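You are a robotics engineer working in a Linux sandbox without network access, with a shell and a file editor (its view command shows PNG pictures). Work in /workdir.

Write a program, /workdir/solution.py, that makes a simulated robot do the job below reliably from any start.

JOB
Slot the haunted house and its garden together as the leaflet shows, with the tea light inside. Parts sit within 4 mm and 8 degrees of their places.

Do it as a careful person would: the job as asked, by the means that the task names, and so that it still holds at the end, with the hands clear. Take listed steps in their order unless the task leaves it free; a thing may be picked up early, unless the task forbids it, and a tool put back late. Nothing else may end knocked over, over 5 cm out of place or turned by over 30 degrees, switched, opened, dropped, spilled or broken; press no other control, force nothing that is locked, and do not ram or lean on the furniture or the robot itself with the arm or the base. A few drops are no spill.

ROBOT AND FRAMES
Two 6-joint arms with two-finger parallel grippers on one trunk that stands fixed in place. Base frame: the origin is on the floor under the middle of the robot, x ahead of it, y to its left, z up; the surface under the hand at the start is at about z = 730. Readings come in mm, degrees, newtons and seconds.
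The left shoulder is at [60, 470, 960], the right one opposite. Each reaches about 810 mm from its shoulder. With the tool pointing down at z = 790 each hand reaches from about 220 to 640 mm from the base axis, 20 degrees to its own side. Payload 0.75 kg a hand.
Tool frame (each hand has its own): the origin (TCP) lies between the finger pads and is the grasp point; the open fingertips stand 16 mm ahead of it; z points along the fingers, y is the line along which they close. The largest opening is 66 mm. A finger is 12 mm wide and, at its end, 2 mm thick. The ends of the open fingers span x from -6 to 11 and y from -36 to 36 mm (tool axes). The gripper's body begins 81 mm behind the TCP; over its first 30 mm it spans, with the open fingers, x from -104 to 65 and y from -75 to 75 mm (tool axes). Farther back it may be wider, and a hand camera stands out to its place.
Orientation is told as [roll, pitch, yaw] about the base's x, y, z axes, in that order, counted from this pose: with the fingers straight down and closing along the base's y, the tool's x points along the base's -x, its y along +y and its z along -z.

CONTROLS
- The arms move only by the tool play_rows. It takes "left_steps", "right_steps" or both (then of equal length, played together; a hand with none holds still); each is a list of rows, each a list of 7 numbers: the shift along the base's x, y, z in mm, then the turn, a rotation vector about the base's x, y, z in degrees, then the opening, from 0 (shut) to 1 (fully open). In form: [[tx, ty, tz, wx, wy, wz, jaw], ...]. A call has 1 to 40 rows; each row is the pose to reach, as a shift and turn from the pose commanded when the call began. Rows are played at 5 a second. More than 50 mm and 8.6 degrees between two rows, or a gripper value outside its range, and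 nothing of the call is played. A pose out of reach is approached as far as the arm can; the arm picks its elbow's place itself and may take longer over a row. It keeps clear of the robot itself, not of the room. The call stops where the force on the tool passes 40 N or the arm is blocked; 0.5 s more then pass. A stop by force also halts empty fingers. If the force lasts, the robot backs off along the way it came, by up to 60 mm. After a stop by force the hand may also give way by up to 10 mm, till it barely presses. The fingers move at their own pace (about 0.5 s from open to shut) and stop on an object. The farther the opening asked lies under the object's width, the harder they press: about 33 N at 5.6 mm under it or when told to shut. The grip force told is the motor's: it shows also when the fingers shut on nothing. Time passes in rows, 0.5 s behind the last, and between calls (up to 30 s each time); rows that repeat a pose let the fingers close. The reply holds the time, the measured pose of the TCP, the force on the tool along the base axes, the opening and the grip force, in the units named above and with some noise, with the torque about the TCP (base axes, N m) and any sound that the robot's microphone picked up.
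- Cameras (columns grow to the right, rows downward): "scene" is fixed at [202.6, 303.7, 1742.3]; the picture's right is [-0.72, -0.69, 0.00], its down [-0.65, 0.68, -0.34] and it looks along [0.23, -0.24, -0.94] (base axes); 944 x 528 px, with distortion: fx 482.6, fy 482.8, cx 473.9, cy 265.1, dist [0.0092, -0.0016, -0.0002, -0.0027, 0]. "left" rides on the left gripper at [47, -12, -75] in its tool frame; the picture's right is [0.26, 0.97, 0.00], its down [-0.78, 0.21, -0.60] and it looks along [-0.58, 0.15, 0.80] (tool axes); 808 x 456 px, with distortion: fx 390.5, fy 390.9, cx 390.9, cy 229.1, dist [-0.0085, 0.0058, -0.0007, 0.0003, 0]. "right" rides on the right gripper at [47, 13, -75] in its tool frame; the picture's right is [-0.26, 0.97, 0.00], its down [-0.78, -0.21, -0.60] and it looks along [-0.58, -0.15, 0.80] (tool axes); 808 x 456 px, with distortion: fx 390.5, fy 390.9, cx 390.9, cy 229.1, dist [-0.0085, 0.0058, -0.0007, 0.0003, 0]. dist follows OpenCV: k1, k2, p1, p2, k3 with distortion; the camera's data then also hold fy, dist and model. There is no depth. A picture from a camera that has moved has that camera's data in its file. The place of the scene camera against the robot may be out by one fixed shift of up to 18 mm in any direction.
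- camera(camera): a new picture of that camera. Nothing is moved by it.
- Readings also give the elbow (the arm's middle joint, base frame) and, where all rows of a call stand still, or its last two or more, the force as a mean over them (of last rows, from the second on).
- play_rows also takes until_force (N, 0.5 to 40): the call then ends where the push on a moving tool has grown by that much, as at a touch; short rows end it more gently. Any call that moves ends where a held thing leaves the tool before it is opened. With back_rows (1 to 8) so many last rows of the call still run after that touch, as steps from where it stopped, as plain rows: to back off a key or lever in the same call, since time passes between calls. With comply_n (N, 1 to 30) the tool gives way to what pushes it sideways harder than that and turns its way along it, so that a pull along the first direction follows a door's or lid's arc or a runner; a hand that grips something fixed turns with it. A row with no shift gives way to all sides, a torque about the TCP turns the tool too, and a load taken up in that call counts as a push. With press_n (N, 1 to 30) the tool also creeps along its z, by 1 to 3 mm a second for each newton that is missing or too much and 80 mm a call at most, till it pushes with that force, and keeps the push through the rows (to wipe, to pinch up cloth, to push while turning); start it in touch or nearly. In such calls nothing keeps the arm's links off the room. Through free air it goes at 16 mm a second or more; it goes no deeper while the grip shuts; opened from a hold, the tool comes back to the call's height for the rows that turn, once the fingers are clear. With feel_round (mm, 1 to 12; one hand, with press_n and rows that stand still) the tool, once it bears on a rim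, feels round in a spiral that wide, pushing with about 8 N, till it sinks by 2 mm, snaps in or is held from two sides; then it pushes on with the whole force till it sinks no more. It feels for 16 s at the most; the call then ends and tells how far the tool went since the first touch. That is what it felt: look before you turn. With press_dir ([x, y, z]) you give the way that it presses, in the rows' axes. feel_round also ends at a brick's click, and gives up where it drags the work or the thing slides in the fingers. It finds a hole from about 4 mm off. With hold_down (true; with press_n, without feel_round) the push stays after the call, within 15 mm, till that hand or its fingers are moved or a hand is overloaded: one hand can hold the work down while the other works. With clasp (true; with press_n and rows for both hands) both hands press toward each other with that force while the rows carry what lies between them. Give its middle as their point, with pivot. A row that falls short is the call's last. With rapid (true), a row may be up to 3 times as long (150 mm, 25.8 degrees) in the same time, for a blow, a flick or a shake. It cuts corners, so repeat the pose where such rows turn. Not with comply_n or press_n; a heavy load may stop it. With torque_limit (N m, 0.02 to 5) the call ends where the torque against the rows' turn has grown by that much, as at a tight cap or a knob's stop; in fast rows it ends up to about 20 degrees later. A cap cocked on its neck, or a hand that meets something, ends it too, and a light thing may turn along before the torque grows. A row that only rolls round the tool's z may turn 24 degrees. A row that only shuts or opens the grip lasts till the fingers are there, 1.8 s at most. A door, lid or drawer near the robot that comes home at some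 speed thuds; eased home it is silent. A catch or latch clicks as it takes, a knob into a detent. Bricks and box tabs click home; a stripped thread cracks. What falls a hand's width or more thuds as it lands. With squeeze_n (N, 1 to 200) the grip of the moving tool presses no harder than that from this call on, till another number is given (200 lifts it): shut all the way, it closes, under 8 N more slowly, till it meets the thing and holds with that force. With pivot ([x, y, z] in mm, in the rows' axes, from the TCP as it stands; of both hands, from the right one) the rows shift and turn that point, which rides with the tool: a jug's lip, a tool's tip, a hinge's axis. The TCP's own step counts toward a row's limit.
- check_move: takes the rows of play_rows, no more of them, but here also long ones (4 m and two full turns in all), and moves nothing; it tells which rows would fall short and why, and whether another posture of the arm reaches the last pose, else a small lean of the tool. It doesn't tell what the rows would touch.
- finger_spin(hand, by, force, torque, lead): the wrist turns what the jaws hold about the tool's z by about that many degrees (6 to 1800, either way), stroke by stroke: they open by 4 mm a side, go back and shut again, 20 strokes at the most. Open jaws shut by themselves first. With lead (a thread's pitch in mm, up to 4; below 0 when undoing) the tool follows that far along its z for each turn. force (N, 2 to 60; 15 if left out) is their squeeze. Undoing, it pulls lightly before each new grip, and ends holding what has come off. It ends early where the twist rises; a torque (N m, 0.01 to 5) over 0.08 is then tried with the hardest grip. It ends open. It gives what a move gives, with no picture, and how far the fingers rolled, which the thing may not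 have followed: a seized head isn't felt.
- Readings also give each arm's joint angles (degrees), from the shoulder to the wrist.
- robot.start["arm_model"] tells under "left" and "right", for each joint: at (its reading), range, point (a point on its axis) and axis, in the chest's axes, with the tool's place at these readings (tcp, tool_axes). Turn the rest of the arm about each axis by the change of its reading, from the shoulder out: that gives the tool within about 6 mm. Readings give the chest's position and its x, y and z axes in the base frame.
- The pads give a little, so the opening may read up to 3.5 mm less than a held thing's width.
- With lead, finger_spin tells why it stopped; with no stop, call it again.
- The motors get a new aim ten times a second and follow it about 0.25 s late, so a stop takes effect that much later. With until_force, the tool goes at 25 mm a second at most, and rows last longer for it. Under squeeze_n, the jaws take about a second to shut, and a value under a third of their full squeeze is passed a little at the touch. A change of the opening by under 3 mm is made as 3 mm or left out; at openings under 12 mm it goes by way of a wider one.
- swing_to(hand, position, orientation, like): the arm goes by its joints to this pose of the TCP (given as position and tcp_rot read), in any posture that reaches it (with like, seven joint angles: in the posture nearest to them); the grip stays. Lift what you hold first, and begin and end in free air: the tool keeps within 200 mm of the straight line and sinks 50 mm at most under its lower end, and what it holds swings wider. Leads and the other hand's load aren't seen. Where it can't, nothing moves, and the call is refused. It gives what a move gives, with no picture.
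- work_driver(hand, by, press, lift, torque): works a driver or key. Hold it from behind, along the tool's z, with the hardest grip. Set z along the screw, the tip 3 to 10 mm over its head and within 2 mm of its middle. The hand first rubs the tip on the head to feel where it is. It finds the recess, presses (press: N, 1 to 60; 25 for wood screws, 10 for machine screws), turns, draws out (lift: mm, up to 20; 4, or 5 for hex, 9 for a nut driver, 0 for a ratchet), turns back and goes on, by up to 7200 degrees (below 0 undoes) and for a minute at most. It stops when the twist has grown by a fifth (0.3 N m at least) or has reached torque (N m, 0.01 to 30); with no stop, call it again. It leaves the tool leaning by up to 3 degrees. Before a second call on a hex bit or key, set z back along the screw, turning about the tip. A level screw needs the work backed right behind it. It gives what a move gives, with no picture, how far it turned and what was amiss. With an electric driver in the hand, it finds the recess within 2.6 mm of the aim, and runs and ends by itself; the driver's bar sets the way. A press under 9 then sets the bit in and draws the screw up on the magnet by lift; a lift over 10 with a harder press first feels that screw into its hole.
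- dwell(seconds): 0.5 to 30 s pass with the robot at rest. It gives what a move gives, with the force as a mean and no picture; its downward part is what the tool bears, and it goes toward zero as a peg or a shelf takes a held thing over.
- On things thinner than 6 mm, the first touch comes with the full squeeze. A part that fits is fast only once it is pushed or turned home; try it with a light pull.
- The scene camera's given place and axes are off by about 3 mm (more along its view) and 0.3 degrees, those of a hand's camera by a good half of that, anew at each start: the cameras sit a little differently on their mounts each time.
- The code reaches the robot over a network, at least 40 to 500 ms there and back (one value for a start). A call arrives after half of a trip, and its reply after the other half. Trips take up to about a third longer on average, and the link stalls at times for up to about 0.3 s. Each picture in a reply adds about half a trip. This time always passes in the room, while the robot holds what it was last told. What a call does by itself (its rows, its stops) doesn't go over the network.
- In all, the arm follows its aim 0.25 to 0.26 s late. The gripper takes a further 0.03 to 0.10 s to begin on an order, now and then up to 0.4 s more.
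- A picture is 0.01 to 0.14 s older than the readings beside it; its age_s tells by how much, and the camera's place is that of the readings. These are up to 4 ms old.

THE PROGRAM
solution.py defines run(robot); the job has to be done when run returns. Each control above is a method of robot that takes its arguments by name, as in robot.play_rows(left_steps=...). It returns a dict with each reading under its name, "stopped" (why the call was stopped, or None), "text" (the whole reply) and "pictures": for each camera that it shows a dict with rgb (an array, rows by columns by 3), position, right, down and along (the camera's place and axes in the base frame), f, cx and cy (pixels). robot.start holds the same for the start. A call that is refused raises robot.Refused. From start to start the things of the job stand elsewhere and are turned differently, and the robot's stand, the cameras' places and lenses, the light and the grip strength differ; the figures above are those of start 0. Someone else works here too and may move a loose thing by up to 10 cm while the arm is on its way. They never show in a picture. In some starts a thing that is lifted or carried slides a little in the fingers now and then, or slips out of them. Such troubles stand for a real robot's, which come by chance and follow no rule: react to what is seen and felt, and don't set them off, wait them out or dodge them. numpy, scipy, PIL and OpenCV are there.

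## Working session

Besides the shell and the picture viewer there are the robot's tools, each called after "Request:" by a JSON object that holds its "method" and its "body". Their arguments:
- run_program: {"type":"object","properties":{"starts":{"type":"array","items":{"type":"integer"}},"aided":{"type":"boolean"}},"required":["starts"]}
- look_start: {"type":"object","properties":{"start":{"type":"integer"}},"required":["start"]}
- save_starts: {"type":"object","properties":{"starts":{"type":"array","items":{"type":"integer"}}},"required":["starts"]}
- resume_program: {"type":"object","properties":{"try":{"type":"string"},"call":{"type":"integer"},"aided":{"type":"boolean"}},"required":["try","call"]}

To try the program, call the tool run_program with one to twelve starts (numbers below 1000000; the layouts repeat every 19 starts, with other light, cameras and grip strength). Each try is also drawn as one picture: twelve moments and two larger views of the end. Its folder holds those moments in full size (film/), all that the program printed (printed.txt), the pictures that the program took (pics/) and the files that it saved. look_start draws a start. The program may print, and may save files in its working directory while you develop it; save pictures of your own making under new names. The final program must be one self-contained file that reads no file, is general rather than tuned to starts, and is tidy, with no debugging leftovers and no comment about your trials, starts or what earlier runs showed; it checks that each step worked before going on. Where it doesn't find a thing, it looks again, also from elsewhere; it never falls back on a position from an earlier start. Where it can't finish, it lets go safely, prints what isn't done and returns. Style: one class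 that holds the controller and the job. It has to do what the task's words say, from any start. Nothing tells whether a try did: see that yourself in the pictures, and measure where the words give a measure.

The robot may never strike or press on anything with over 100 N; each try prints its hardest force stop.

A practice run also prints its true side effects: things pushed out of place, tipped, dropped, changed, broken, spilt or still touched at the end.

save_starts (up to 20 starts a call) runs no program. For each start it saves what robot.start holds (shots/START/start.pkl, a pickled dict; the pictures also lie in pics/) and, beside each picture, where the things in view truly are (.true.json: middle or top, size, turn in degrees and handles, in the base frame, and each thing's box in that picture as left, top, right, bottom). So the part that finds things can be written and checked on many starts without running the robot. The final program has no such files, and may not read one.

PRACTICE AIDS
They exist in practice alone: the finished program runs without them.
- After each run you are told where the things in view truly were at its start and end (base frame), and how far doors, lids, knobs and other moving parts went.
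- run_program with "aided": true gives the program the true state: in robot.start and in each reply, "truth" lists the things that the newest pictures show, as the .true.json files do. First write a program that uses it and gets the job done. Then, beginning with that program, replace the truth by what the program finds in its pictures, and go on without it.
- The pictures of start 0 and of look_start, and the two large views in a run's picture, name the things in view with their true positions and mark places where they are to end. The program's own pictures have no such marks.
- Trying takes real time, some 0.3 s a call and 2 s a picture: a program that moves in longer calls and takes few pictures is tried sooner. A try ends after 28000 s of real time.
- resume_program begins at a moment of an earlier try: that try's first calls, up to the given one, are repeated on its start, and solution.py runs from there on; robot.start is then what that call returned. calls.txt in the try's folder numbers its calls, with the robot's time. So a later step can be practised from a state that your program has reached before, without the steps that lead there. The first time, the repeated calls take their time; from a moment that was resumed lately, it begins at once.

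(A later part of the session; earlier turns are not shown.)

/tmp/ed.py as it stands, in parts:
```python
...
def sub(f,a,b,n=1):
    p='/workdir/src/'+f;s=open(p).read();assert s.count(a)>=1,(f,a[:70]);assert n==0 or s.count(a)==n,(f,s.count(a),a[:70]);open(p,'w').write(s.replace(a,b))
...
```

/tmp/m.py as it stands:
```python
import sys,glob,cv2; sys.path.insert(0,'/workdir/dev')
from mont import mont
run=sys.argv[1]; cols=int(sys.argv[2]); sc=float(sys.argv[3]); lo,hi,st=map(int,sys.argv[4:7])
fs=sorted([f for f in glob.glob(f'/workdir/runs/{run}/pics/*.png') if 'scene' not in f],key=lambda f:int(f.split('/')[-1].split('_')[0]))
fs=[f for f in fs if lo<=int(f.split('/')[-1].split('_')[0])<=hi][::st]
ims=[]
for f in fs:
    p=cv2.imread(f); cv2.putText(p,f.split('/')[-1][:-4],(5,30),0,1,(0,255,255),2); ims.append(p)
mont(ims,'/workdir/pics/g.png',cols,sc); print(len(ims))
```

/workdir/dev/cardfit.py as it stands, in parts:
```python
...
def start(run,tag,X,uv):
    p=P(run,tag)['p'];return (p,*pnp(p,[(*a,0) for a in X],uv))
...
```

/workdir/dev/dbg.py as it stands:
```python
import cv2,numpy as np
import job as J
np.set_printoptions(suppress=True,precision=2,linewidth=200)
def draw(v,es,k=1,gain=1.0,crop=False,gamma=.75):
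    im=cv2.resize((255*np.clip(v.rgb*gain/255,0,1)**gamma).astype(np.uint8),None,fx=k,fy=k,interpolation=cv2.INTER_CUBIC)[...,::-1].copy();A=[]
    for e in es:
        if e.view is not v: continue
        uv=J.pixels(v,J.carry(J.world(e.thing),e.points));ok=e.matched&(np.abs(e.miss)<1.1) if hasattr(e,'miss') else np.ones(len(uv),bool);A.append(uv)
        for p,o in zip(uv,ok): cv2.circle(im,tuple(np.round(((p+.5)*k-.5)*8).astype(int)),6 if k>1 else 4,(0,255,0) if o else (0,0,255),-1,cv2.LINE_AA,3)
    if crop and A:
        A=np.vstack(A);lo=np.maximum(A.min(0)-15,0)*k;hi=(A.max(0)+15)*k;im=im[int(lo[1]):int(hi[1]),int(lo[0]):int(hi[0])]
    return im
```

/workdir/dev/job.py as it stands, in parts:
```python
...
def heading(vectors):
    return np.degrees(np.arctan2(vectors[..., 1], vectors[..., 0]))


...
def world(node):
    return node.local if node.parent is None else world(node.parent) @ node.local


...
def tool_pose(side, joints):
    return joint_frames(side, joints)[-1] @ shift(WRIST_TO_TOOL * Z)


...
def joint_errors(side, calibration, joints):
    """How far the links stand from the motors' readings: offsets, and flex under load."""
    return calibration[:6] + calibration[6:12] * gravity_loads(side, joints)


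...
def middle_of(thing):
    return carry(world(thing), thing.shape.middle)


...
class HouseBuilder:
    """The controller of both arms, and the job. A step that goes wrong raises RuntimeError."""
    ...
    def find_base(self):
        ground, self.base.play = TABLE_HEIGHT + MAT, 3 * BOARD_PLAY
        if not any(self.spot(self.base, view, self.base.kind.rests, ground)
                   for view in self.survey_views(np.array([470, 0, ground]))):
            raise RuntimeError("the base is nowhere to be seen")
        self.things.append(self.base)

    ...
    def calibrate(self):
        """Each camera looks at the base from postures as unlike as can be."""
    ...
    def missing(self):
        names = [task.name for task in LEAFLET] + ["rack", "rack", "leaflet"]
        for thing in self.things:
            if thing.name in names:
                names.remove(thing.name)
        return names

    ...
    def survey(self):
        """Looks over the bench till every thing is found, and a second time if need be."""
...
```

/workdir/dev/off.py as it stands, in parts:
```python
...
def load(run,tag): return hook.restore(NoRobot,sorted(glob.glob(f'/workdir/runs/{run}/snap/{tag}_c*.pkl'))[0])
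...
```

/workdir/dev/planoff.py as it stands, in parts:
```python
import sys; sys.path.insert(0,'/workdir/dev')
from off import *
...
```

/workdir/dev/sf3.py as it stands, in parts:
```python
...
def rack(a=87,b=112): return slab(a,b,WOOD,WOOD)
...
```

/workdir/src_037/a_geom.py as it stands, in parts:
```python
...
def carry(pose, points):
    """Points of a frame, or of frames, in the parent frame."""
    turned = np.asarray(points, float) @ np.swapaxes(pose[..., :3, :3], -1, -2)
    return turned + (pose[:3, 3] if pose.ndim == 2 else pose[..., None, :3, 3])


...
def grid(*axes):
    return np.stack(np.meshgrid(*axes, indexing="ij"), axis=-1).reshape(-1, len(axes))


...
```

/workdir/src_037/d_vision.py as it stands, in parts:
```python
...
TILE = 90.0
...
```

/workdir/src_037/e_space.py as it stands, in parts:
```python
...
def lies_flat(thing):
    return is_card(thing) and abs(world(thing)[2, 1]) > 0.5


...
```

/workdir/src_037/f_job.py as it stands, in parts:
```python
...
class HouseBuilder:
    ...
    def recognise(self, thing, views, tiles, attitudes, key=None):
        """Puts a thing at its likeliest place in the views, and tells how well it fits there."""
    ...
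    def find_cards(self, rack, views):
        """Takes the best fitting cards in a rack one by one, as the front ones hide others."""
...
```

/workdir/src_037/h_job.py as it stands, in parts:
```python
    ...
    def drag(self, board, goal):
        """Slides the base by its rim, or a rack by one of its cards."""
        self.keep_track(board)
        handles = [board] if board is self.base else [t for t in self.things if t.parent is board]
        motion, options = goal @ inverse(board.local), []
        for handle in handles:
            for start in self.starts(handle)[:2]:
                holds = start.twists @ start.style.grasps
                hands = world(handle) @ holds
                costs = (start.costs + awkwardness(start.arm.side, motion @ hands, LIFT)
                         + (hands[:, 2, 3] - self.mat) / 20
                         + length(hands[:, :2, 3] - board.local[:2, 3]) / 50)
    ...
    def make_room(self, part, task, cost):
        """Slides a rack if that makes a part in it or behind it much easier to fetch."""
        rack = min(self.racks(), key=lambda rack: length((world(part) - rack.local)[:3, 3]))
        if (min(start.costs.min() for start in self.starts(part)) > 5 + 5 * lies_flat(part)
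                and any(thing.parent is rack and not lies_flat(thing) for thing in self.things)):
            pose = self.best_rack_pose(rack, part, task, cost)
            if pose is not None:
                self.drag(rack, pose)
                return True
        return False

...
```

View /workdir/pics/g.png

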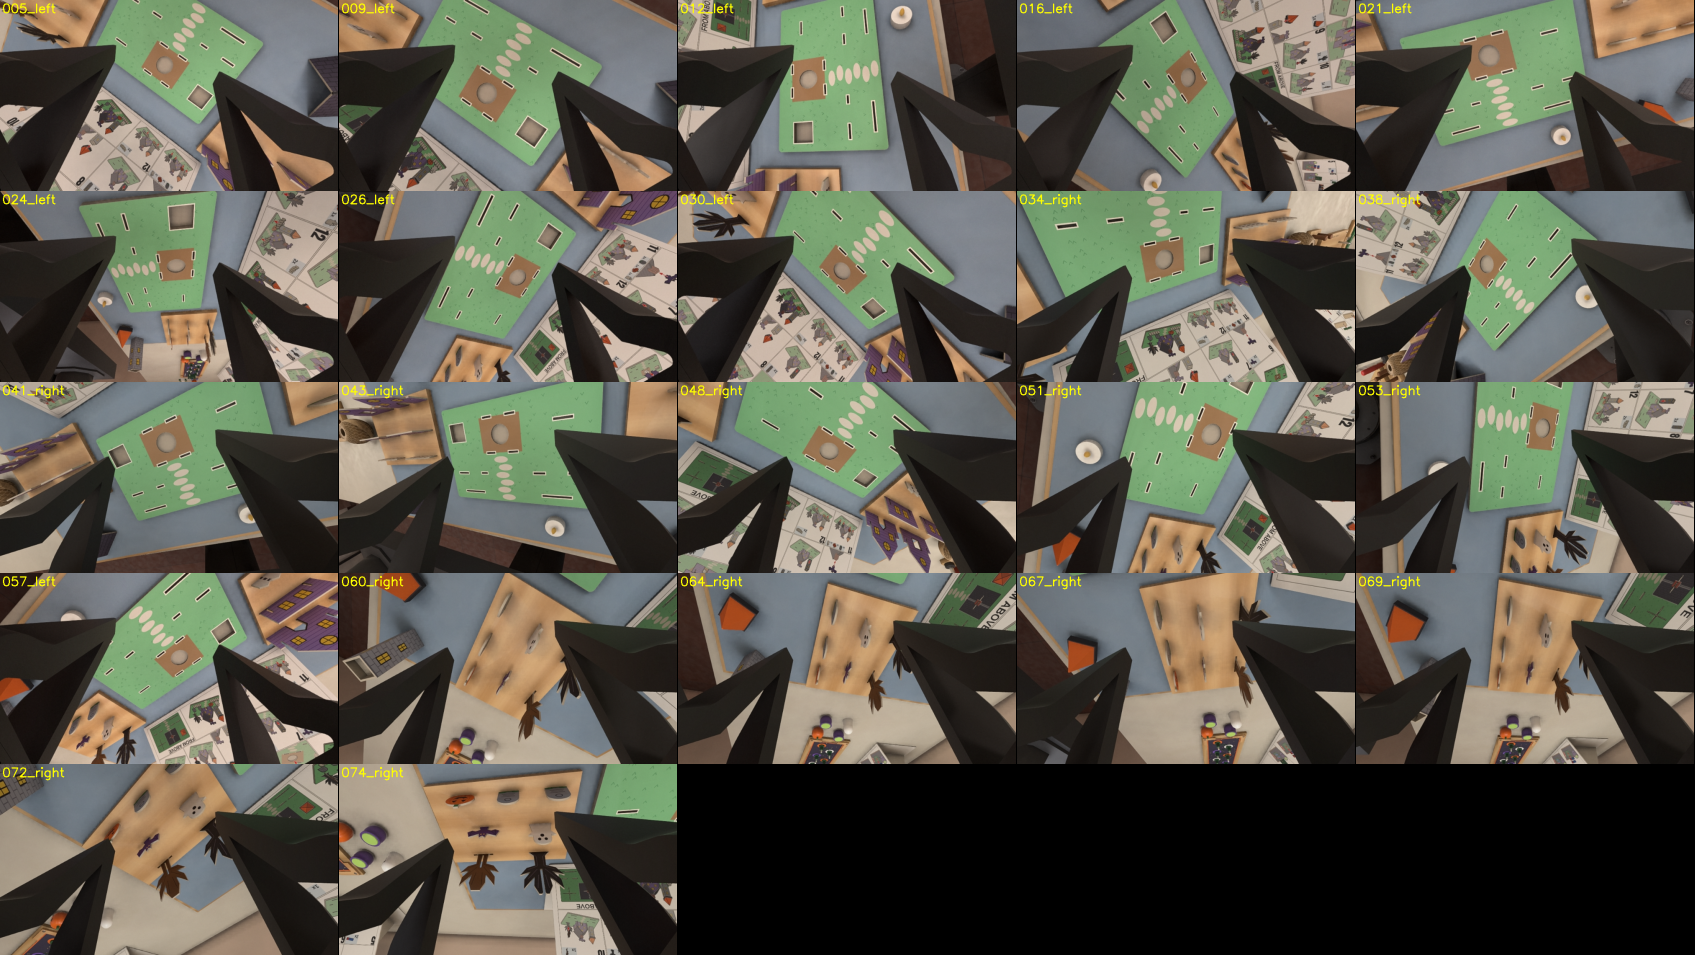

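```bash
cd /workdir; sed -n 215,308p src/f_job.py; sed -n 365,516p src/f_job.py;  sed -n 549,580p src/f_job.py
```

```text
    def park(self, arm):
        pose = shift((330, -340 * MIRROR[arm.side], 1040)) @ TOOL_DOWN
        path = self.find_path(arm, joints_for(arm.side, pose))
        if path is not None:
            self.follow(arm, path)

    # ---- looking

    def look(self, arm):
        picture = self.robot.camera(camera=arm.side)["pictures"][arm.side]
        self.locate(arm, picture_pose(picture) @ inverse(arm.read_mount))
        view = make_view(picture, world(arm.hand) @ arm.mount, arm.gain,
                         self.bodies(arm) + self.bodies(arm.other))
        view.side = arm.side
        return view

    def viewpoints(self, arm, focus, near, far, count=30):
        """Free postures with the camera on a point, the handiest first; farther off if need be."""
        tries, spread, found = 4000, self.random.uniform, []
        outward = heading(focus - shoulder(arm.side))
        hands = (turn(Z, outward + spread(-80, 80, tries)) @ turn(Y, -spread(-20, 88, tries))
                 @ TOOL_DOWN @ turn(Z, spread(-180, 180, tries)))
        sights = (hands @ arm.mount)[:, :3, :3] @ unit((0, -0.15, 1))
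        eyes = focus - sights * spread(near, far, (tries, 1))
        hands[:, :3, 3] = eyes - hands[:, :3, :3] @ arm.mount[:3, 3]
        joints = joints_for(arm.side, hands)
        joints = joints[strain(joints) < 8]
        costs = strain(joints) + np.abs(joints - arm.joints).max(1) / 60 + spread(0, 2, len(joints))
        for some in np.array_split(joints[np.argsort(costs)], 12):
            some = some[self.clearance(arm, some, self.obstacles(arm.held), 26) > 25]
            if arm.other.held:
                some = some[self.clearance(arm, some, self.bodies(arm.other), 41) > 40]
            found += list(some)
            if len(found) >= count:
                break
        if found:
            return np.array(found[:count])
        if far > 500:
            raise RuntimeError(f"the {arm.side} camera gets no view")
        return self.viewpoints(arm, focus, near, far + 100, count)

    def idle_arm(self, point):
        """The empty hand that is nearest to a point."""
        arm = self.arms[int(point[1] < 0)]
        return arm.other if arm.held else arm

    def holder_of(self, thing):
        return next((arm for arm in self.arms if arm.held is thing), None)

    def freedom(self, thing):
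        """The frame that a fit moves a thing by, and its play. Once some cards agree on where the
        middle between a hand's pads is, later ones aren't free to leave it."""
        arm = self.holder_of(thing)
        if not arm:
            return thing, thing.play
        known = is_card(thing) and (np.diff(sorted(arm.midlines)) < 0.4).any()
        return arm.grip, GRIP_PLAY * (1, 0.03 if known else 1, 1, 1, 1, 1)

    def aim_at(self, arm, thing, anchors=(), then=None):
        """Takes the camera to where it will place a thing best, by itself or against anchors."""
        def doubt(joints):
            view = self.foresee(arm, joints)
            free = [(thing, (3, 3, 3, 1, 3, 1))] + [(view, OTHER_VIEW_PLAY)] * bool(anchors)
            detour = sum(np.abs(joints - end).max() for end in ends)
            return foreseen_doubt(view, [thing, *anchors], self.things, free) + detour / 1200

        self.set_opening(arm, FULL_OPENING)
        focus = carry(world(thing), thing.shape.middle * (0.4 if anchors else 1))
        near, ends = 110 + thing.shape.radius, [arm.joints] if then is None else [arm.joints, then]
        choices = self.viewpoints(arm, focus, near, near + (150 if arm.other.held else 100), 40)
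        self.travel(arm, *sorted(choices, key=doubt)[:4])

    def measure(self, views, needed, around=(), search=16, free=None, strict=False):
        """Fits things, with all on the same boards, to views; the first view sets the frame.
        Unless the pictures agree with the fit (if strict: each one on the base), all stays as it
        was."""
        roots = [root_of(thing) for thing in (*needed, *around)]
        targets = [thing for thing in self.things if root_of(thing) in roots]
        targets.sort(key=lambda thing: id(root_of(thing)))
        free = (free or [self.freedom(thing) for thing in targets]) + [
            (view, OWN_VIEW_PLAY if view.side == views[0].side else OTHER_VIEW_PLAY)
            for view in views[1:]]
        before = [node.local for node, _ in free]
        result = fit(views, targets, self.things, free, search)
        good = all(count >= 20 and share > 0.45
                   for count, share in (agreement(result, thing) for thing in (*needed, None)))
        for hits in (hits_of(result, self.base, view) for view in views if strict):
            good = good and (len(hits) < 40 or hits.mean() > 0.55)
        for (node, _), local in zip(free, before):
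            if not good or not any(rides_on(thing, node) for thing in (*needed, *around)):
                node.local = local
        return result if good else None

            unseen = unseen[~seen]

    def views_round(self, focus):
        """Pictures of a point: from above, then from sides that are as unlike as can be."""
        arm, sights = self.idle_arm(focus), []
        self.set_opening(arm, FULL_OPENING)
        for _ in range(4):
            choices = self.viewpoints(arm, focus, 260, 330, 150)
            alongs = unit(focus - (tool_pose(arm.side, choices) @ arm.mount)[:, :3, 3])
            novelty = np.min([angle_between(alongs, sight) for sight in sights] or 0, axis=0)
            self.travel(arm, *choices[np.argsort(0.6 * angle_between(alongs, -Z) - novelty)[:5]])
            sights.append(unit(focus - (world(arm.hand) @ arm.mount)[:3, 3]))
            yield self.look(arm)

    # ---- finding the base, and calibrating the arms on it

    def find_base(self):
        ground, self.base.play = TABLE_HEIGHT + MAT, 3 * BOARD_PLAY
        if not any(self.spot(self.base, view, self.base.kind.rests, ground)
                   for view in self.survey_views(np.array([470, 0, ground]))):
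            raise RuntimeError("the base is nowhere to be seen")
        self.things.append(self.base)

    def sight_base(self, arm):
        """The base's pose in the camera, with its weights; None where it isn't seen well."""
        view, pose = self.look(arm), self.base.local
        attitudes = self.yaws(self.base, 16, turn(Z, heading(pose[:2, 0])))
        result = (self.recognise(self.base, [view], [pose[:3, 3]], attitudes) > 0.5
                  and self.measure([view], [self.base], search=0))
        seen, self.base.local = inverse(world(view)) @ self.base.local, pose
        if not result:
            return None
        lawn = carry(world(view) @ seen, grid(np.arange(-135, 140, 15), (-60, -15, 15, 90), [0]))
        lawn = pixels(view, lawn[~hidden_by_robot(view, lawn)])
        colour = np.median(sample(view.rgb, lawn[in_frame(view, lawn)][None])[0], axis=0)
        doubt = inverse(result.information) + np.diag((0.3, 0.3, 0.3, 0.08, 0.08, 0.08)) ** 2
        return Record(arm=arm, read=arm.read, seen=seen, gain=view.gain * colour / GREEN,
                      weights=np.linalg.cholesky(inverse(doubt)).T)

    def solve_calibration(self, sights):
        def base_at(values):
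            return shift(values[36:39]) @ turn(Z, values[39])

        def misses(values):
            found = [values[:36] / np.tile(CALIBRATION_PLAY, 2),
                     [(values[38] - TABLE_HEIGHT - MAT - SLAB) / 3]]
            for arm, calibration in zip(self.arms, values[:36].reshape(2, 18)):
                own = [sight for sight in sights if sight.arm is arm]
                if own:
                    read, seen, weights = (np.array([getattr(sight, key) for sight in own])
                                           for key in ("read", "seen", "weights"))
                    cameras = (tool_pose(arm.side, read + joint_errors(arm.side, calibration, read))
                               @ arm.read_mount @ moved(calibration[12:]))
                    errors = step_of(inverse(cameras @ seen) @ base_at(values))
                    found.append((weights @ errors[..., None]).ravel())
            return np.concatenate(found)

        start = np.r_[self.arms[0].calibration, self.arms[1].calibration,
                      self.base.local[:3, 3], heading(self.base.local[:2, 0])]
        values = least_squares(misses, start, loss="soft_l1", f_scale=2).x
        self.base.local = base_at(values)
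        for arm, arm.calibration in zip(self.arms, values[:36].reshape(2, 18)):
            arm.mount = arm.read_mount @ moved(arm.calibration[12:])
            self.locate(arm, tool_pose(arm.side, arm.read))

    def calibrate(self):
        """Each camera looks at the base from postures as unlike as can be."""
        sights = []
        for arm in self.arms:
            tried, own = [], []
            while len(own) < 7:
                if len(tried) == 14:
                    raise RuntimeError(f"the {arm.side} camera doesn't see the base well")
                focus = carry(self.base.local, np.r_[self.random.uniform(-40, 40, 2), 0])
                choices = self.viewpoints(arm, focus, 200, 330, 80)
                choices = choices[(tool_pose(arm.side, choices) @ arm.mount)[:, 2, 2] < -0.6]
                novelty = np.min([length((choices - joints) * (2, 2, 2, 1, 1, 0.7))
                                  for joints in tried or [arm.joints]], axis=0)
                self.travel(arm, *choices[np.argsort(-novelty if tried else novelty)[:5]])
                tried.append(arm.joints)
                sight = self.sight_base(arm)
                if sight:
                    own.append(sight)
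                    arm.gain = np.median([sight.gain for sight in own], axis=0)
                    self.solve_calibration(sights + own)
            sights += own
            self.park(arm)
        self.base.play = BOARD_PLAY
        self.mat, self.base.home = self.base.local[2, 3] - SLAB, self.base.local

    # ---- finding the parts

    def racks(self):
        return [thing for thing in self.things if thing.name == "rack"]

    def slabs(self):
        return [self.base] + self.racks()

    def missing(self):
        names = [task.name for task in LEAFLET] + ["rack", "rack", "leaflet"]
        for thing in self.things:
            if thing.name in names:
                names.remove(thing.name)
        return names

    def new_thing(self, name):
        kind, play = self.kinds[name], BOARD_PLAY if name in BOARDS else LOOSE_PLAY
        return frame(name, shape=kind.shape, kind=kind, play=play)

    def find_cards(self, rack, views):
        """Takes the best fitting cards in a rack one by one, as the front ones hide others."""
        tiles = carry(rack.local, grid((-38, 38), (-76, 0, 76), [0]))
        while True:
            rated = []
            for name in dict.fromkeys(self.missing()):
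                part = self.new_thing(name)
                if is_card(part):
                    part.play = SLOTTED_PLAY * (2, 2, 1, 1, 1, 1)
                    sunk = -10 - min(0, part.shape.cloud[:, 2].min() * 10 / TAB)
                    attitude = shift(sunk * Z) @ turn(Z, heading(rack.local[:2, 0]) + 90)
                    rated.append((self.recognise(part, views, tiles, [attitude]), part))
            count = len(self.things)
            for rating, part in sorted(rated, key=by_figure, reverse=True):
                spot = part.local[:3, 3]
                if rating > 0.55 and all(length((spot - world(other)[:3, 3])[:2]) > 35
                                         for other in self.things if other.parent is rack):
                    part.home, part.play = part.local, SLOTTED_PLAY
                    attach(part, rack)
                    self.things.append(part)
            if len(self.things) == count:
                return

    def read_rack(self, rack):
        """Looks at the faces of a rack's cards from two sides."""
        arm, views = self.arms[int(rack.local[1, 3] < 0)], []
        front = rack.local[:3, 0] * -np.sign(rack.local[0, 0])
        for sideways in (-0.3, 0.3):
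            wanted = -(front + Z + sideways * rack.local[:3, 1])
            focus = carry(rack.local, 25 * Z)
            choices = self.viewpoints(arm, focus, 240, 320, 80)
            cameras = tool_pose(arm.side, choices) @ arm.mount
            askew = (angle_between(cameras[:, :3, 2], wanted)
                     + 40 * (1 - np.abs(cameras[:, :3, 0] @ rack.local[:3, 1])))
            self.travel(arm, *choices[np.argsort(askew)[:5]])
            views.append(self.look(arm))
        attitudes = self.yaws(rack, 10, turn(Z, heading(rack.local[:2, 0])))
        if self.recognise(rack, views, [rack.local[:3, 3]], attitudes) > 0.4:
            self.find_cards(rack, views)
        if not any(thing.parent is rack for thing in self.things):
            self.things.remove(rack)
        return views


    def survey(self):
        """Looks over the bench till every thing is found, and a second time if need be."""
        for again in (False, True):
            for first in self.survey_views(self.base.local[:3, 3] - SLAB * Z):
                views = [first]
                for view in views:
                    for thing in map(self.new_thing, reversed(self.missing())):
                        rests = thing.kind.rests + thing.kind.falls * again
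                        rating = self.spot(thing, view, rests, self.mat - 3)
                        if rating and self.stands_free(thing):
                            views += self.admit(thing, rating)
                if not any(self.kinds[name].rests or again for name in self.missing()):
                    break
            for rack in self.racks() * 2:
                if self.missing():
                    self.read_rack(rack)
            if not self.missing():
                self.floor = floor_at(self.mat)
                self.clutter = [clutter_beside(rack) for rack in self.racks()]
                return
        raise RuntimeError("nowhere to be seen: " + ", ".join(self.missing()))
```

```bash
cd /workdir; sed -n 29,135p src/f_job.py; sed -n 347,366p src/f_job.py; ls shots | head -30; python3 /tmp/m.py 037_start175 5 0.42 76 140 1
```

```text
class HouseBuilder:
    """The controller of both arms, and the job. A step that goes wrong raises RuntimeError."""

    def __init__(self, robot):
        self.robot, self.random, self.kinds = robot, np.random.default_rng(0), kinds()
        self.arms = [self.make_arm(side) for side in MIRROR]
        self.arms[0].other, self.arms[1].other = self.arms[::-1]
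        self.note(robot.start)
        self.things, self.set_parts = [], {}
        self.tries, self.misses = collections.Counter(), []
        self.base, self.mat = self.new_thing("base"), None
        self.floor, self.clutter = floor_at(TABLE_HEIGHT + 150), []

    def make_arm(self, side):
        picture, hand = self.robot.start["pictures"][side], frame(side + " hand")
        mount = inverse(read_pose(self.robot.start, side)) @ picture_pose(picture)
        blank = make_view(picture, mount, 1, [])
        return Record(hand=hand, side=side, grip=frame("grip", hand, PADS), held=None,
                      style=None, command=read_pose(self.robot.start, side),
                      opening=FULL_OPENING, read_mount=mount, mount=mount, gain=None,
                      lens=blank.lens, size=blank.size, calibration=np.zeros(18),
                      lag=np.zeros((2, 6)), aim=0 * Z, probe=0, midlines=[])

    # ---- moving

    def locate(self, arm, read):
        arm.read = joints_for(arm.side, read)
        arm.joints = arm.read + joint_errors(arm.side, arm.calibration, arm.read)
        arm.hand.local = tool_pose(arm.side, arm.joints)

    def note(self, reply):
        for arm in self.arms:
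            self.locate(arm, read_pose(reply, arm.side))
            arm.width = reply[arm.side + "_grip_width"]
            arm.angles = reply[arm.side + "_joint angles"]

    def lag_of(self, arm, joints, ways):
        return joint_lag(arm.side, joints, ways) + arm.lag[0] + ways * arm.lag[1]

    def take_command(self, arm):
        """Commands the pose that the arm rests in, so that rows have a known origin."""
        pose = tool_pose(arm.side, arm.read - self.lag_of(arm, arm.read, 0))
        angles = Rotation.from_matrix((pose @ TOOL_DOWN)[:3, :3]).as_euler("xyz", degrees=True)
        with contextlib.suppress(self.robot.Refused):
            self.note(self.robot.swing_to(hand=arm.side, position=pose[:3, 3].tolist(),
                                          orientation=angles.tolist(), like=list(arm.angles)))
            arm.command = pose

    def send(self, arm, poses, **options):
        """Plays commanded poses as rows, in as many calls as they need."""
        queue = []
        for start, end in zip([arm.command, *poses], poses):
            size = step_of(inverse(start) @ end)
            count = 1 + int(max(length(size[:3]) / 45, length(size[3:]) / 7))
            queue += list(between(start, end, np.arange(1, count + 1) / count))
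        while queue:
            batch = np.array(queue[:40])
            spins = step_of(batch @ inverse(arm.command))[:, 3:]
            count = np.argmax(np.r_[length(spins) > 120, True])
            rows = np.c_[batch[:, :3, 3] - arm.command[:3, 3], spins,
                         np.full(len(batch), arm.opening / FULL_OPENING)][:count]
            reply = self.robot.play_rows(**{arm.side + "_steps": rows.round(4).tolist()}, **options)
            self.note(reply)
            arm.command, queue = batch[count - 1], queue[count:]
            trouble = reply["stopped"] or [reply[key] for key in reply if "out of reach" in key]
            if trouble:
                arm.command = read_pose(reply, arm.side)
                for each in self.arms:
                    self.take_command(each)
                raise RuntimeError(f"the {arm.side} arm stopped: {trouble}")

    def follow(self, arm, path, touching=False):
        """Moves along true joint angles, one set a row, leading each joint by its lag."""
        if np.isnan(path).any():
            raise RuntimeError(f"the {arm.side} arm doesn't reach that far")
        path, ways = np.vstack([arm.joints, path]), [np.zeros(6)]
        for change in np.diff(path, axis=0):
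            ways.append(np.clip(ways[-1] + change / 0.04, -1, 1))
        ways[0] = 0.8 * ways[min(2, len(ways) - 1)]
        read = path - joint_errors(arm.side, arm.calibration, path)
        read = path - joint_errors(arm.side, arm.calibration, read)
        self.send(arm, tool_pose(arm.side, read - self.lag_of(arm, read, np.array(ways))))
        if not touching:
            miss = np.clip(arm.joints - path[-1], -0.5, 0.5) * (np.abs(ways[-1]) > 0.99)
            arm.lag += 0.2 * np.array([miss, miss * ways[-1]])
            if length((world(arm.hand) - tool_pose(arm.side, path[-1]))[:3, 3]) > 4:
                self.take_command(arm)

    def trace(self, arm, poses, touching=False):
        self.follow(arm, joints_for(arm.side, np.asarray(poses)), touching)

    def glide(self, arm, pose, pitch=4.0, touching=False):
        """Moves the hand straight to a pose, so many mm a row."""
        size = step_of(inverse(world(arm.hand)) @ pose)
        count = 1 + int(max(length(size[:3]), 2 * length(size[3:])) / pitch)
        shares = np.r_[np.arange(0.5, count), count] / count
        self.trace(arm, between(world(arm.hand), pose, shares), touching)

    def set_opening(self, arm, opening):
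        if opening != arm.opening:
            arm.opening = opening
            self.send(arm, [arm.command])

    # ---- finding a way

    def bodies(self, arm, joints=None):
        """An arm's gripper and forearm as obstacles, where they are or in a given posture."""

    def survey_views(self, centre, reach=np.inf):
        """Pictures that cover the bench, from a centre outward."""
        unseen = grid(np.arange(270, 700, 42), np.arange(-660, 661, 44), [centre[2]])
        unseen = unseen[length(unseen - centre) < reach]
        while len(unseen):
            remoteness = length((unseen - centre) * (1, 0.7, 1))
            spot, worth = unseen[remoteness.argmin()], np.exp((remoteness.min() - remoteness) / 150)
            arm, seen = self.idle_arm(spot), length(unseen - spot) < 1
            try:
                self.set_opening(arm, FULL_OPENING)
                self.travel(arm, max(self.viewpoints(arm, spot, 290, 390, 40), key=lambda joints:
                                     worth @ self.shown_in(self.foresee(arm, joints), unseen)))
                view = self.look(arm)
                seen |= self.shown_in(view, unseen)
                yield view
            except RuntimeError:
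                seen = length(unseen - spot) < 60
            unseen = unseen[~seen]

0
1
10
11
12
13
14
15
16
17
18
2
3
4
5
6
7
8
9
27
```

Request:
{"method": "save_starts", "body": {"starts": [172,175,176]}}

```text
shots/172: start.pkl, pics/000_scene.true.json, pics/000_right.true.json, pics/000_left.true.json
shots/175: start.pkl, pics/000_scene.true.json, pics/000_right.true.json, pics/000_left.true.json
shots/176: start.pkl, pics/000_scene.true.json, pics/000_right.true.json, pics/000_left.true.json
```

```bash
cd /workdir; cat > dev/replay.py <<'E'
import sys,pickle,glob,json,os; sys.path.insert(0,'/workdir/dev')
import hook,job as J,numpy as np,cv2
from job import *
from dbg import draw;from mont import mont
hook.LOG=sys.stdout
class Done(BaseException): pass
class Fake:
    Refused=type('Refused',(Exception,),{})
    def __init__(s,run):
        s.run=run; s.start=pickle.load(open(f'/workdir/shots/{run.split("start")[1]}/start.pkl','rb'))
        s.files=sorted([f for f in glob.glob(f'/workdir/runs/{run}/pics/*.png') if 'scene' not in f and '/000_' not in f],key=lambda f:int(f.split('/')[-1].split('_')[0]))
        s.k=0; s.stop=1e9; s.name=None
    def goto(s,n):
        s.k=next(k for k,f in enumerate(s.files) if int(f.split('/')[-1].split('_')[0])>=n)
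    def camera(s,camera):
        while camera not in s.files[s.k].split('/')[-1]:
            print('SKIP',s.files[s.k].split('/')[-1]); s.k+=1
        f=s.files[s.k]; s.k+=1; s.name=f.split('/')[-1][:-4]
        if int(s.name.split('_')[0])>s.stop: raise Done()
        p=json.load(open(f[:-3]+'json')); p['rgb']=cv2.imread(f)[...,::-1].copy()
        return dict(pictures={camera:p})
def builder(run):
    r=Fake(run)
    class B(J.HouseBuilder):
        def follow(s,arm,path,touching=False):
            j=np.asarray(path)[-1]; arm.joints=j; arm.read=j-joint_errors(arm.side,arm.calibration,j); arm.hand.local=tool_pose(arm.side,j)
        def send(s,arm,poses,**o): arm.width=arm.opening
        def take_command(s,arm): pass
        def look(s,arm):
            v=super().look(arm); v.pic=r.name; s.last=v; return v
    return B(r)
def show(b): 
    for t in b.things: print('  ',t.name,np.round(middle_of(t),1),round(heading(world(t)[:2,0])),t.parent and t.parent.name)
E
cat > /tmp/r175.py <<'E'
import sys; sys.path.insert(0,'/workdir/dev')
from replay import *
import time
run=sys.argv[1]
b=builder(run); t=time.time()
b.find_base(); b.calibrate(); print('cal',b.robot.name,time.time()-t,[a.gain for a in b.arms],b.mat)
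def dump(tag):
    r=b.robot; d={k:v for k,v in b.__dict__.items() if k not in('robot','kinds','last')}
    pickle.dump(([(a.calibration,a.gain,a.mount) for a in b.arms],b.base.local,b.mat,r.k),open(f'/tmp/{run}_{tag}.pkl','wb'))
dump('cal')
A=J.HouseBuilder.admit
def admit(s,th,r):
    print('ADMIT',s.robot.name,th.name,round(r,2),np.round(middle_of(th))); return A(s,th,r)
J.HouseBuilder.admit=admit
b.robot.stop=int(sys.argv[2])
try: b.survey()
except (Done,RuntimeError) as e: print('END',repr(e))
print(b.robot.name,b.missing()); show(b)
E
timeout 280 python3 /tmp/r175.py 037_start175 125 2>&1 | tail -60; cat dev/hook.py | head -60
```

```text
     0 c0    R brown tree [21, 22] 0.89 [ 583.9 -349.6  740.6    0.6    0.2   91. ]
     0 c0    R gravestone [21, 22] 0.88 [ 456.4 -288.2  750.5   -0.7   -0.6   91.7]
     0 c0    R pumpkin [21, 22] 0.70 [ 457.9 -363.6  750.1    0.4    0.4   91.7]
     0 c0    R ghost [21, 22] 0.92 [ 514.  -236.2  751.     0.7    0.1   91.5]
     0 c0    R gravestone [21, 22] 0.87 [ 453.9 -218.2  751.1   -0.2   -0.1   91.6]
     0 c0   R cap [17] 0.99 [ 304.2 -269.4  749.8   -0.4    0.   -28. ]
ADMIT 074_right cap 0.99 [ 304. -269.  777.]
     0 c0   R tower [17] 0.94 [ 324.5 -375.8  738.3    0.2   -0.2  -42.5]
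     0 c0   R tower [17] 0.39 [ 314.6 -542.   757.7 -106.5   43.7  109.7]
ADMIT 074_right tower 0.94 [ 324. -376.  795.]
     0 c0   R tea light [23] 1.00 [298.  -88.4 737.    0.1   0.   -0.4]
ADMIT 077_right tea light 1.0 [298. -88. 754.]
     0 c0   > park right
     0 c0   R roof [24] 0.50 [324.8 295.8 738.4   0.    0.5  42.6]
     0 c0   R rack [25] 0.42 [539.3 261.1 748.   -0.3   0.4 -88.3]
     0 c0   R roof [25] 0.97 [322.4 293.5 737.3  -0.1   0.   42.3]
ADMIT 083_left roof 0.97 [322. 294. 779.]
     0 c0   R rack [27] 0.32 [538.1 262.9 746.4  -1.1   0.7 -86.9]
     0 c0   R rack [30] 0.71 [414.1 295.2 748.3   0.1  -0.3   1.7]
ADMIT 096_left rack 0.71 [414. 295. 742.]
     0 c0   > read_rack rack
     0 c0    R rack [31, 32] 0.46 [419.  303.7 740.9  -1.4  -1.5   0.6]
     0 c0    R window wall [31, 32] 0.28 [495.2 351.3 739.3   0.    0.7  91.2]
     0 c0    R side wall [31, 32] 0.95 [501.3 231.9 738.1  -0.1   0.2  91. ]
     0 c0    R fence [31, 32] 0.75 [440.9 230.  747.5   1.4   1.   91. ]
     0 c0    R window wall [31, 32] 0.28 [495.2 351.3 739.3   0.    0.7  91.2]
     0 c0    R side wall [31, 32] 0.86 [499.4 360.  735.2   0.9   0.8  91.8]
     0 c0    R fence [31, 32] 0.66 [440.6 360.1 742.5   1.6   2.2  91.9]
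     0 c0    R window wall [31, 32] 0.28 [495.3 351.2 739.4  -0.5   0.4  91.2]
     0 c0   > read_rack rack
     0 c0    R rack [33, 34] 0.89 [ 518.8 -301.5  751.3    0.2   -0.     1.6]
     0 c0   > read_rack rack
     0 c0    R rack [35, 36] 0.52 [421.2 304.5 738.8  -0.8  -2.    0.8]
     0 c0    R window wall [35, 36] 0.33 [494.4 351.8 738.6   1.6   1.7  91.2]
     0 c0   > read_rack rack
     0 c0    R rack [37, 38] 0.84 [ 519.1 -301.4  750.6    0.3   -0.3    1.4]
     0 c0   > read_rack rack
     0 c0    R rack [39, 40] 0.51 [417.  303.1 742.2  -1.5  -2.3   0.3]
     0 c0    R window wall [39, 40] 0.31 [493.5 366.1 739.8   0.8   0.6  90.3]
END Done()
128_right ['window wall', 'door wall']
   base [441.1  -4.8 744.7] -88 None
   leaflet [695.6  -4.3 865.8] 1 None
   rack [ 519.1 -301.3  744.6] 1 None
   bat [ 518.  -336.2  761.3] 91 rack
   black tree [ 580.2 -234.4  797.5] 92 rack
   ghost [ 514.9 -235.7  774.6] 91 rack
   brown tree [ 584.4 -349.5  791.3] 91 rack
   gravestone [ 456.7 -287.3  766.3] 91 rack
   pumpkin [ 458.2 -362.6  765.1] 91 rack
   gravestone [ 454.6 -217.3  766.8] 91 rack
   cap [ 304.3 -269.2  776.7] -28 None
   tower [ 324.3 -375.9  795.3] -42 None
   tea light [298.  -88.5 754.5] 0 None
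   roof [322.4 293.6 779.5] 42 None
   rack [417.3 303.  736.2] 0 None
   side wall [498.8 231.2 772. ] 91 rack
   fence [438.8 229.3 761.1] 91 rack
   side wall [498.  359.1 768.9] 92 rack
   fence [439.2 359.5 755.9] 92 rack
"""Development wrapper: logs, overlays, snapshots."""
import os
os.environ.setdefault('OMP_NUM_THREADS','1');os.environ.setdefault('OPENBLAS_NUM_THREADS','1')
import sys,time,pickle,functools,traceback,cv2,numpy as np
cv2.setNumThreads(1)
import job as J
from dbg import draw
LOG=None;T0=time.time();STATE=dict(calls=0,clock=0,pic=0,n=0,depth=0)
def log(*a):
    global LOG
    LOG=LOG or open('trace.txt','w')
    print('%6.0f c%d'%(STATE['clock'],STATE['calls']),' '*STATE['depth'],*a,file=LOG,flush=True)
J.log=log
class Tap:
    def __init__(s,r): s.r=r;s.start=r.start;s.Refused=r.Refused
    def __getattr__(s,n):
        f=getattr(s.r,n)
        def g(**k):
            STATE['calls']+=1
            try:o=f(**k)
            except s.r.Refused as e: log('REFUSED',n,e);raise
            STATE['clock']=o.get('clock',STATE['clock']);STATE['last']=o if n!='camera' else STATE.get('last')
            odd={k:v for k,v in o.items() if v and not k.startswith(('left_','right_','chest','text','truth','stops so far','clock','pictures','left joints','right joints'))}
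            if odd: log('ODD',n,str(odd)[:160])
            if n=='camera' and STATE.get('sought'):
                tr=[(t['name'],t['centre'],t.get('yaw'),t.get('tilt')) for t in o.get('truth',[]) if any(w in t['name'] for w in STATE['sought'].split()[:1])]
                if tr!=STATE.get('tr') and tr: log('TRUTH',tr);STATE['tr']=tr
            return o
        return g
def wrap(name,after=None,enter=False):
    f=getattr(J.HouseBuilder,name,None)
    if f is None: return
    @functools.wraps(f)
    def g(s,*a,**k):
        if enter: log('>',name,*[getattr(x,'side',None) or getattr(x,'name','') for x in a if isinstance(x,J.Record)]);STATE['depth']+=1
        try: r=f(s,*a,**k)
        except RuntimeError as e:
            if enter and not getattr(e,'told',0): log('!',name,e);e.told=1
            raise
        except Exception as e:
            if not getattr(e,'told',0): log('!BUG',traceback.format_exc());e.told=1
            raise
        finally:
            if enter: STATE['depth']-=1
        if after: after(s,r,*a,**k)
        return r
    setattr(J.HouseBuilder,name,g)
def after_look(s,v,arm):
    STATE['pic']+=1;v.n=STATE['pic'];v.call=STATE['calls']
    if KEEP or STATE.get('sought'): pickle.dump((dict(vars(v),rgb=v.rgb.astype(np.float16),tones=None),[(t.name,J.world(t)) for t in s.things]),open('view%03d.pkl'%v.n,'wb'))
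_fit=J.fit
def fit(*a,**k):
    r=_fit(*a,**k);STATE['fit']=r;r.moved=[(n.name,n.local) for n,_ in a[3]]
    if STATE.get('measuring'): r.images=[draw(v,r.edges,1) for v in a[0]]
    return r
J.fit=fit
_measure=J.HouseBuilder.measure
def measure(s,views,needed,around=(),*a,**k):
    targets=list({id(t):t for x in (*needed,*around) for t in(x,J.root_of(x)) if hasattr(t,'shape')}.values())
    before=[J.world(t) for t in targets];STATE['measuring']=True
```

View /workdir/pics/g.png

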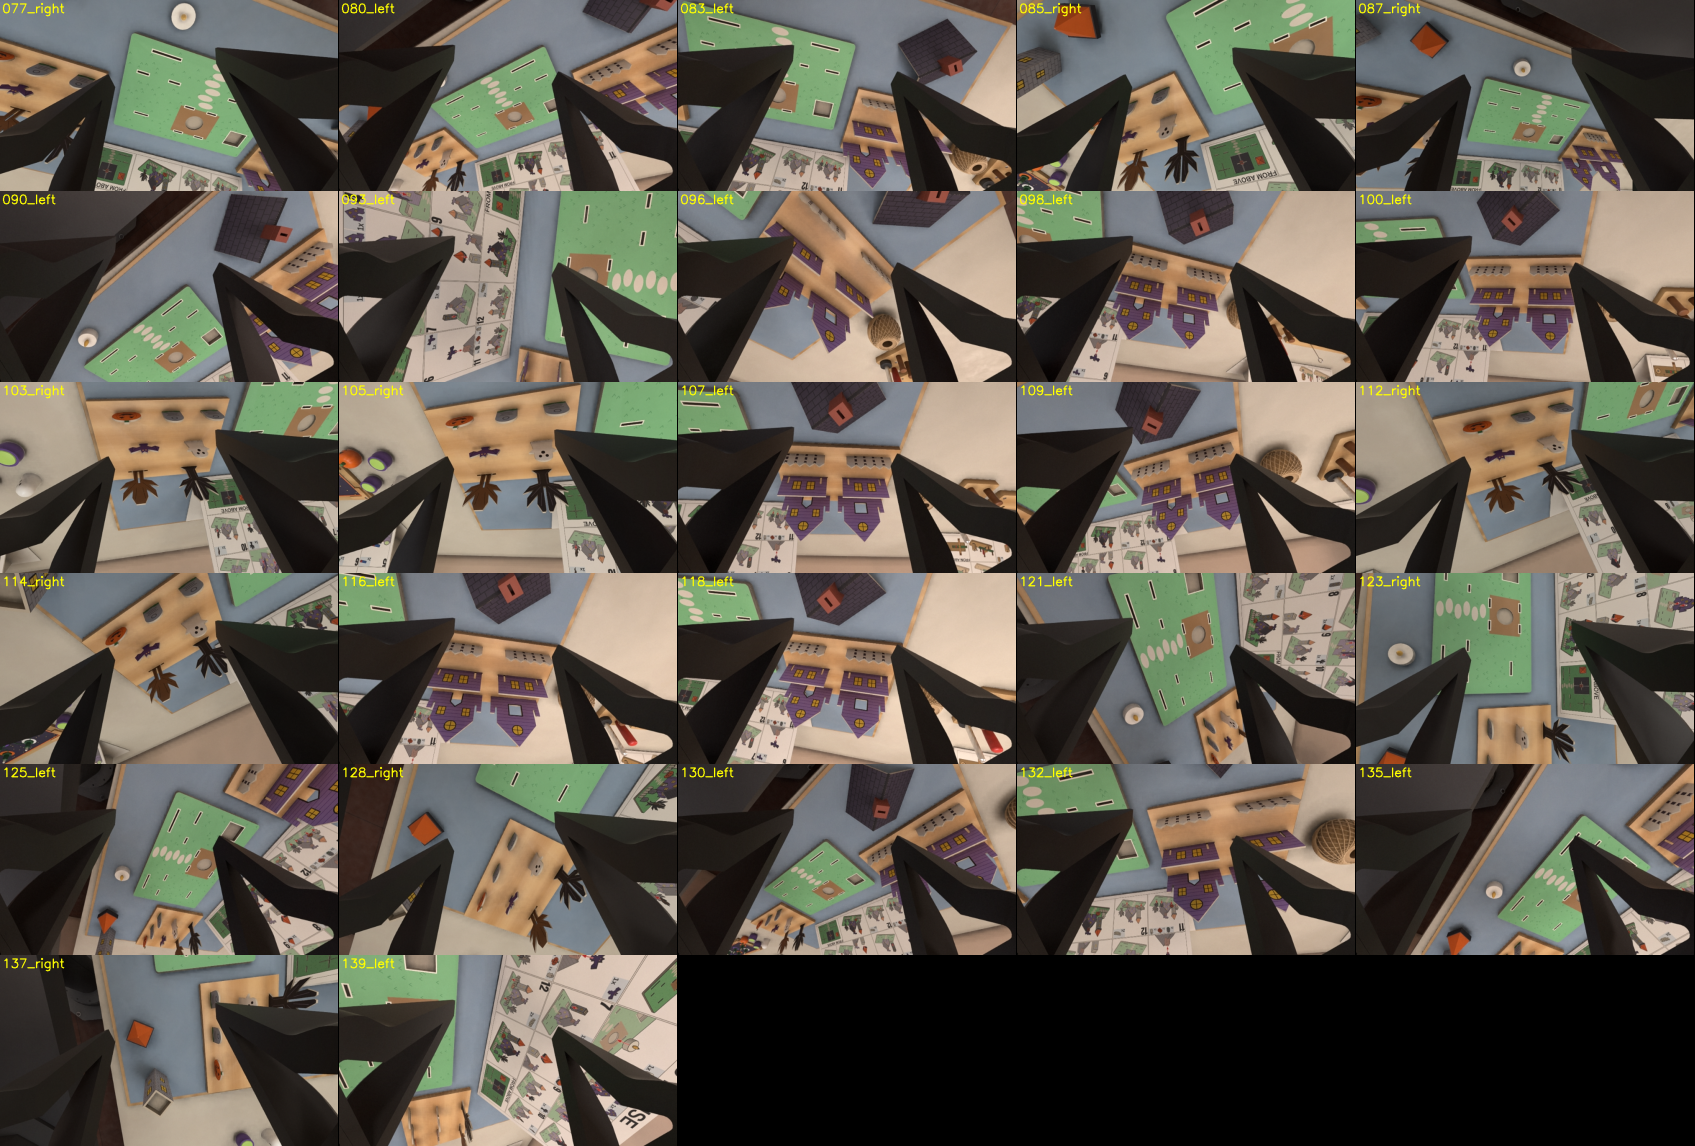

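```bash
cd /workdir; cat > /tmp/e4.py <<'E'
import sys; sys.path.insert(0,'/workdir/dev')
from ed import *
sub('f_job.py','''        if self.recognise(rack, views, [rack.local[:3, 3]], attitudes) > 0.4:
            self.find_cards(rack, views)
        if not any(thing.parent is rack for thing in self.things):
''','''        steps = [0] if self.cards_in(rack) else (-TILE, 0, TILE)
        if self.recognise(rack, views, carry(rack.local, grid(steps, steps, [0])), attitudes) > 0.4:
            self.find_cards(rack, views)
        if not self.cards_in(rack):
''',1)
sub('f_job.py','''                                         for other in self.things if other.parent is rack):''','''                                         for other in self.cards_in(rack)):''',1)
sub('f_job.py','''    def slabs(self):
''','''    def cards_in(self, rack):
        return [thing for thing in self.things if thing.parent is rack]

    def slabs(self):
''',1)
sub('h_job.py','[t for t in self.things if t.parent is board]','self.cards_in(board)',1)
sub('h_job.py','any(thing.parent is rack and not lies_flat(thing) for thing in self.things)','not all(map(lies_flat, self.cards_in(rack)))',1)
sub('f_job.py','''        """Looks over the bench till every thing is found, and a second time if need be."""
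''','''        """Looks over the bench afresh till every thing is found, and a second time if need be."""
        self.things = [self.base]
''',1)
E
python3 /tmp/e4.py; python3 dev/build.py; (timeout 280 python3 /tmp/r175.py 037_start175 102 > /tmp/175.log 2>&1 &) ; ls runs/037_start176/pics | wc -l; ls runs/037_start176/film; python3 - <<'E'
import glob
fs=sorted([f.split('/')[-1][:-4] for f in glob.glob('/workdir/runs/037_start176/pics/*.png')],key=lambda f:int(f.split('_')[0]))
print(' '.join(f.replace('_left','L').replace('_right','R') for f in fs[:260]))
E
```

```text
1334
00_0s.png
01_99s.png
02_199s.png
03_394s.png
04_608s.png
05_1032s.png
06_1276s.png
07_1761s.png
08_2173s.png
09_2982s.png
10_3484s.png
11_4010s.png
000_scene 000L 000R 005L 008L 012L 018L 020L 026L 028L 031L 035R 038R 042R 045R 048R 052R 055R 059R 061L 064L 067L 069L 072R 074R 076R 079R 081L 084L 086L 089R 091L 095R 097R 099L 102R 104R 106R 108L 111L 113L 115L 120R 127R 128L 133R 134L 138L 143R 147L 152L 160R 163L 166L 171L 176L 177R 182L 183R 188L 189R 193L 194R 198R 202L 207L 211L 216L 217R 221L 222R 226R 230L 234L 239L 243L 244R 255L 256R 262L 263R 267R 270L 274L 278L 282R 285R 296R 297L 307R 308L 312L 314L 317L 326L 327R 332L 333R 337L 338R 343L 344R 347L 348R 352R 354R 358R 362R 368R 369L 373R 374L 379R 380L 384R 385L 392R 393L 397L 400R 402R 406R 413R 418R 427R 428L 430R 431L 433R 434L 442L 444L 447R 448L 450R 451L 453R 454L 461L 463L 468L 473L 482L 483R 485L 486R 488L 489R 496R 498R 505R 507R 510L 511R 513L 514R 516L 517R 524R 526R 531R 533R 539R 541R 547R 549R 555R 557R 562R 568R 572L 575L 581L 582R 586L 587R 591R 594R 598R 609R 610L 613R 614L 617R 618L 622R 623L 625R 626L 628R 629L 636L 638L 640L 645R 646L 649R 650L 653R 654L 658R 659L 661R 662L 665R 666L 669R 670L 673R 674L 677R 678L 684L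 686L 689L 695L 698R 701R 709R 710L 713R 714L 717R 718L 721R 722L 726R 727L 730R 731L 734R 735L 738R 739L 745L 747L 752R 753L 756R 757L 760R 761L 765R 766L 769R 770L 773R 774L 777R 778L 781R 782L 788L 790L 796L 802L 805L 808L 815L 816R
```

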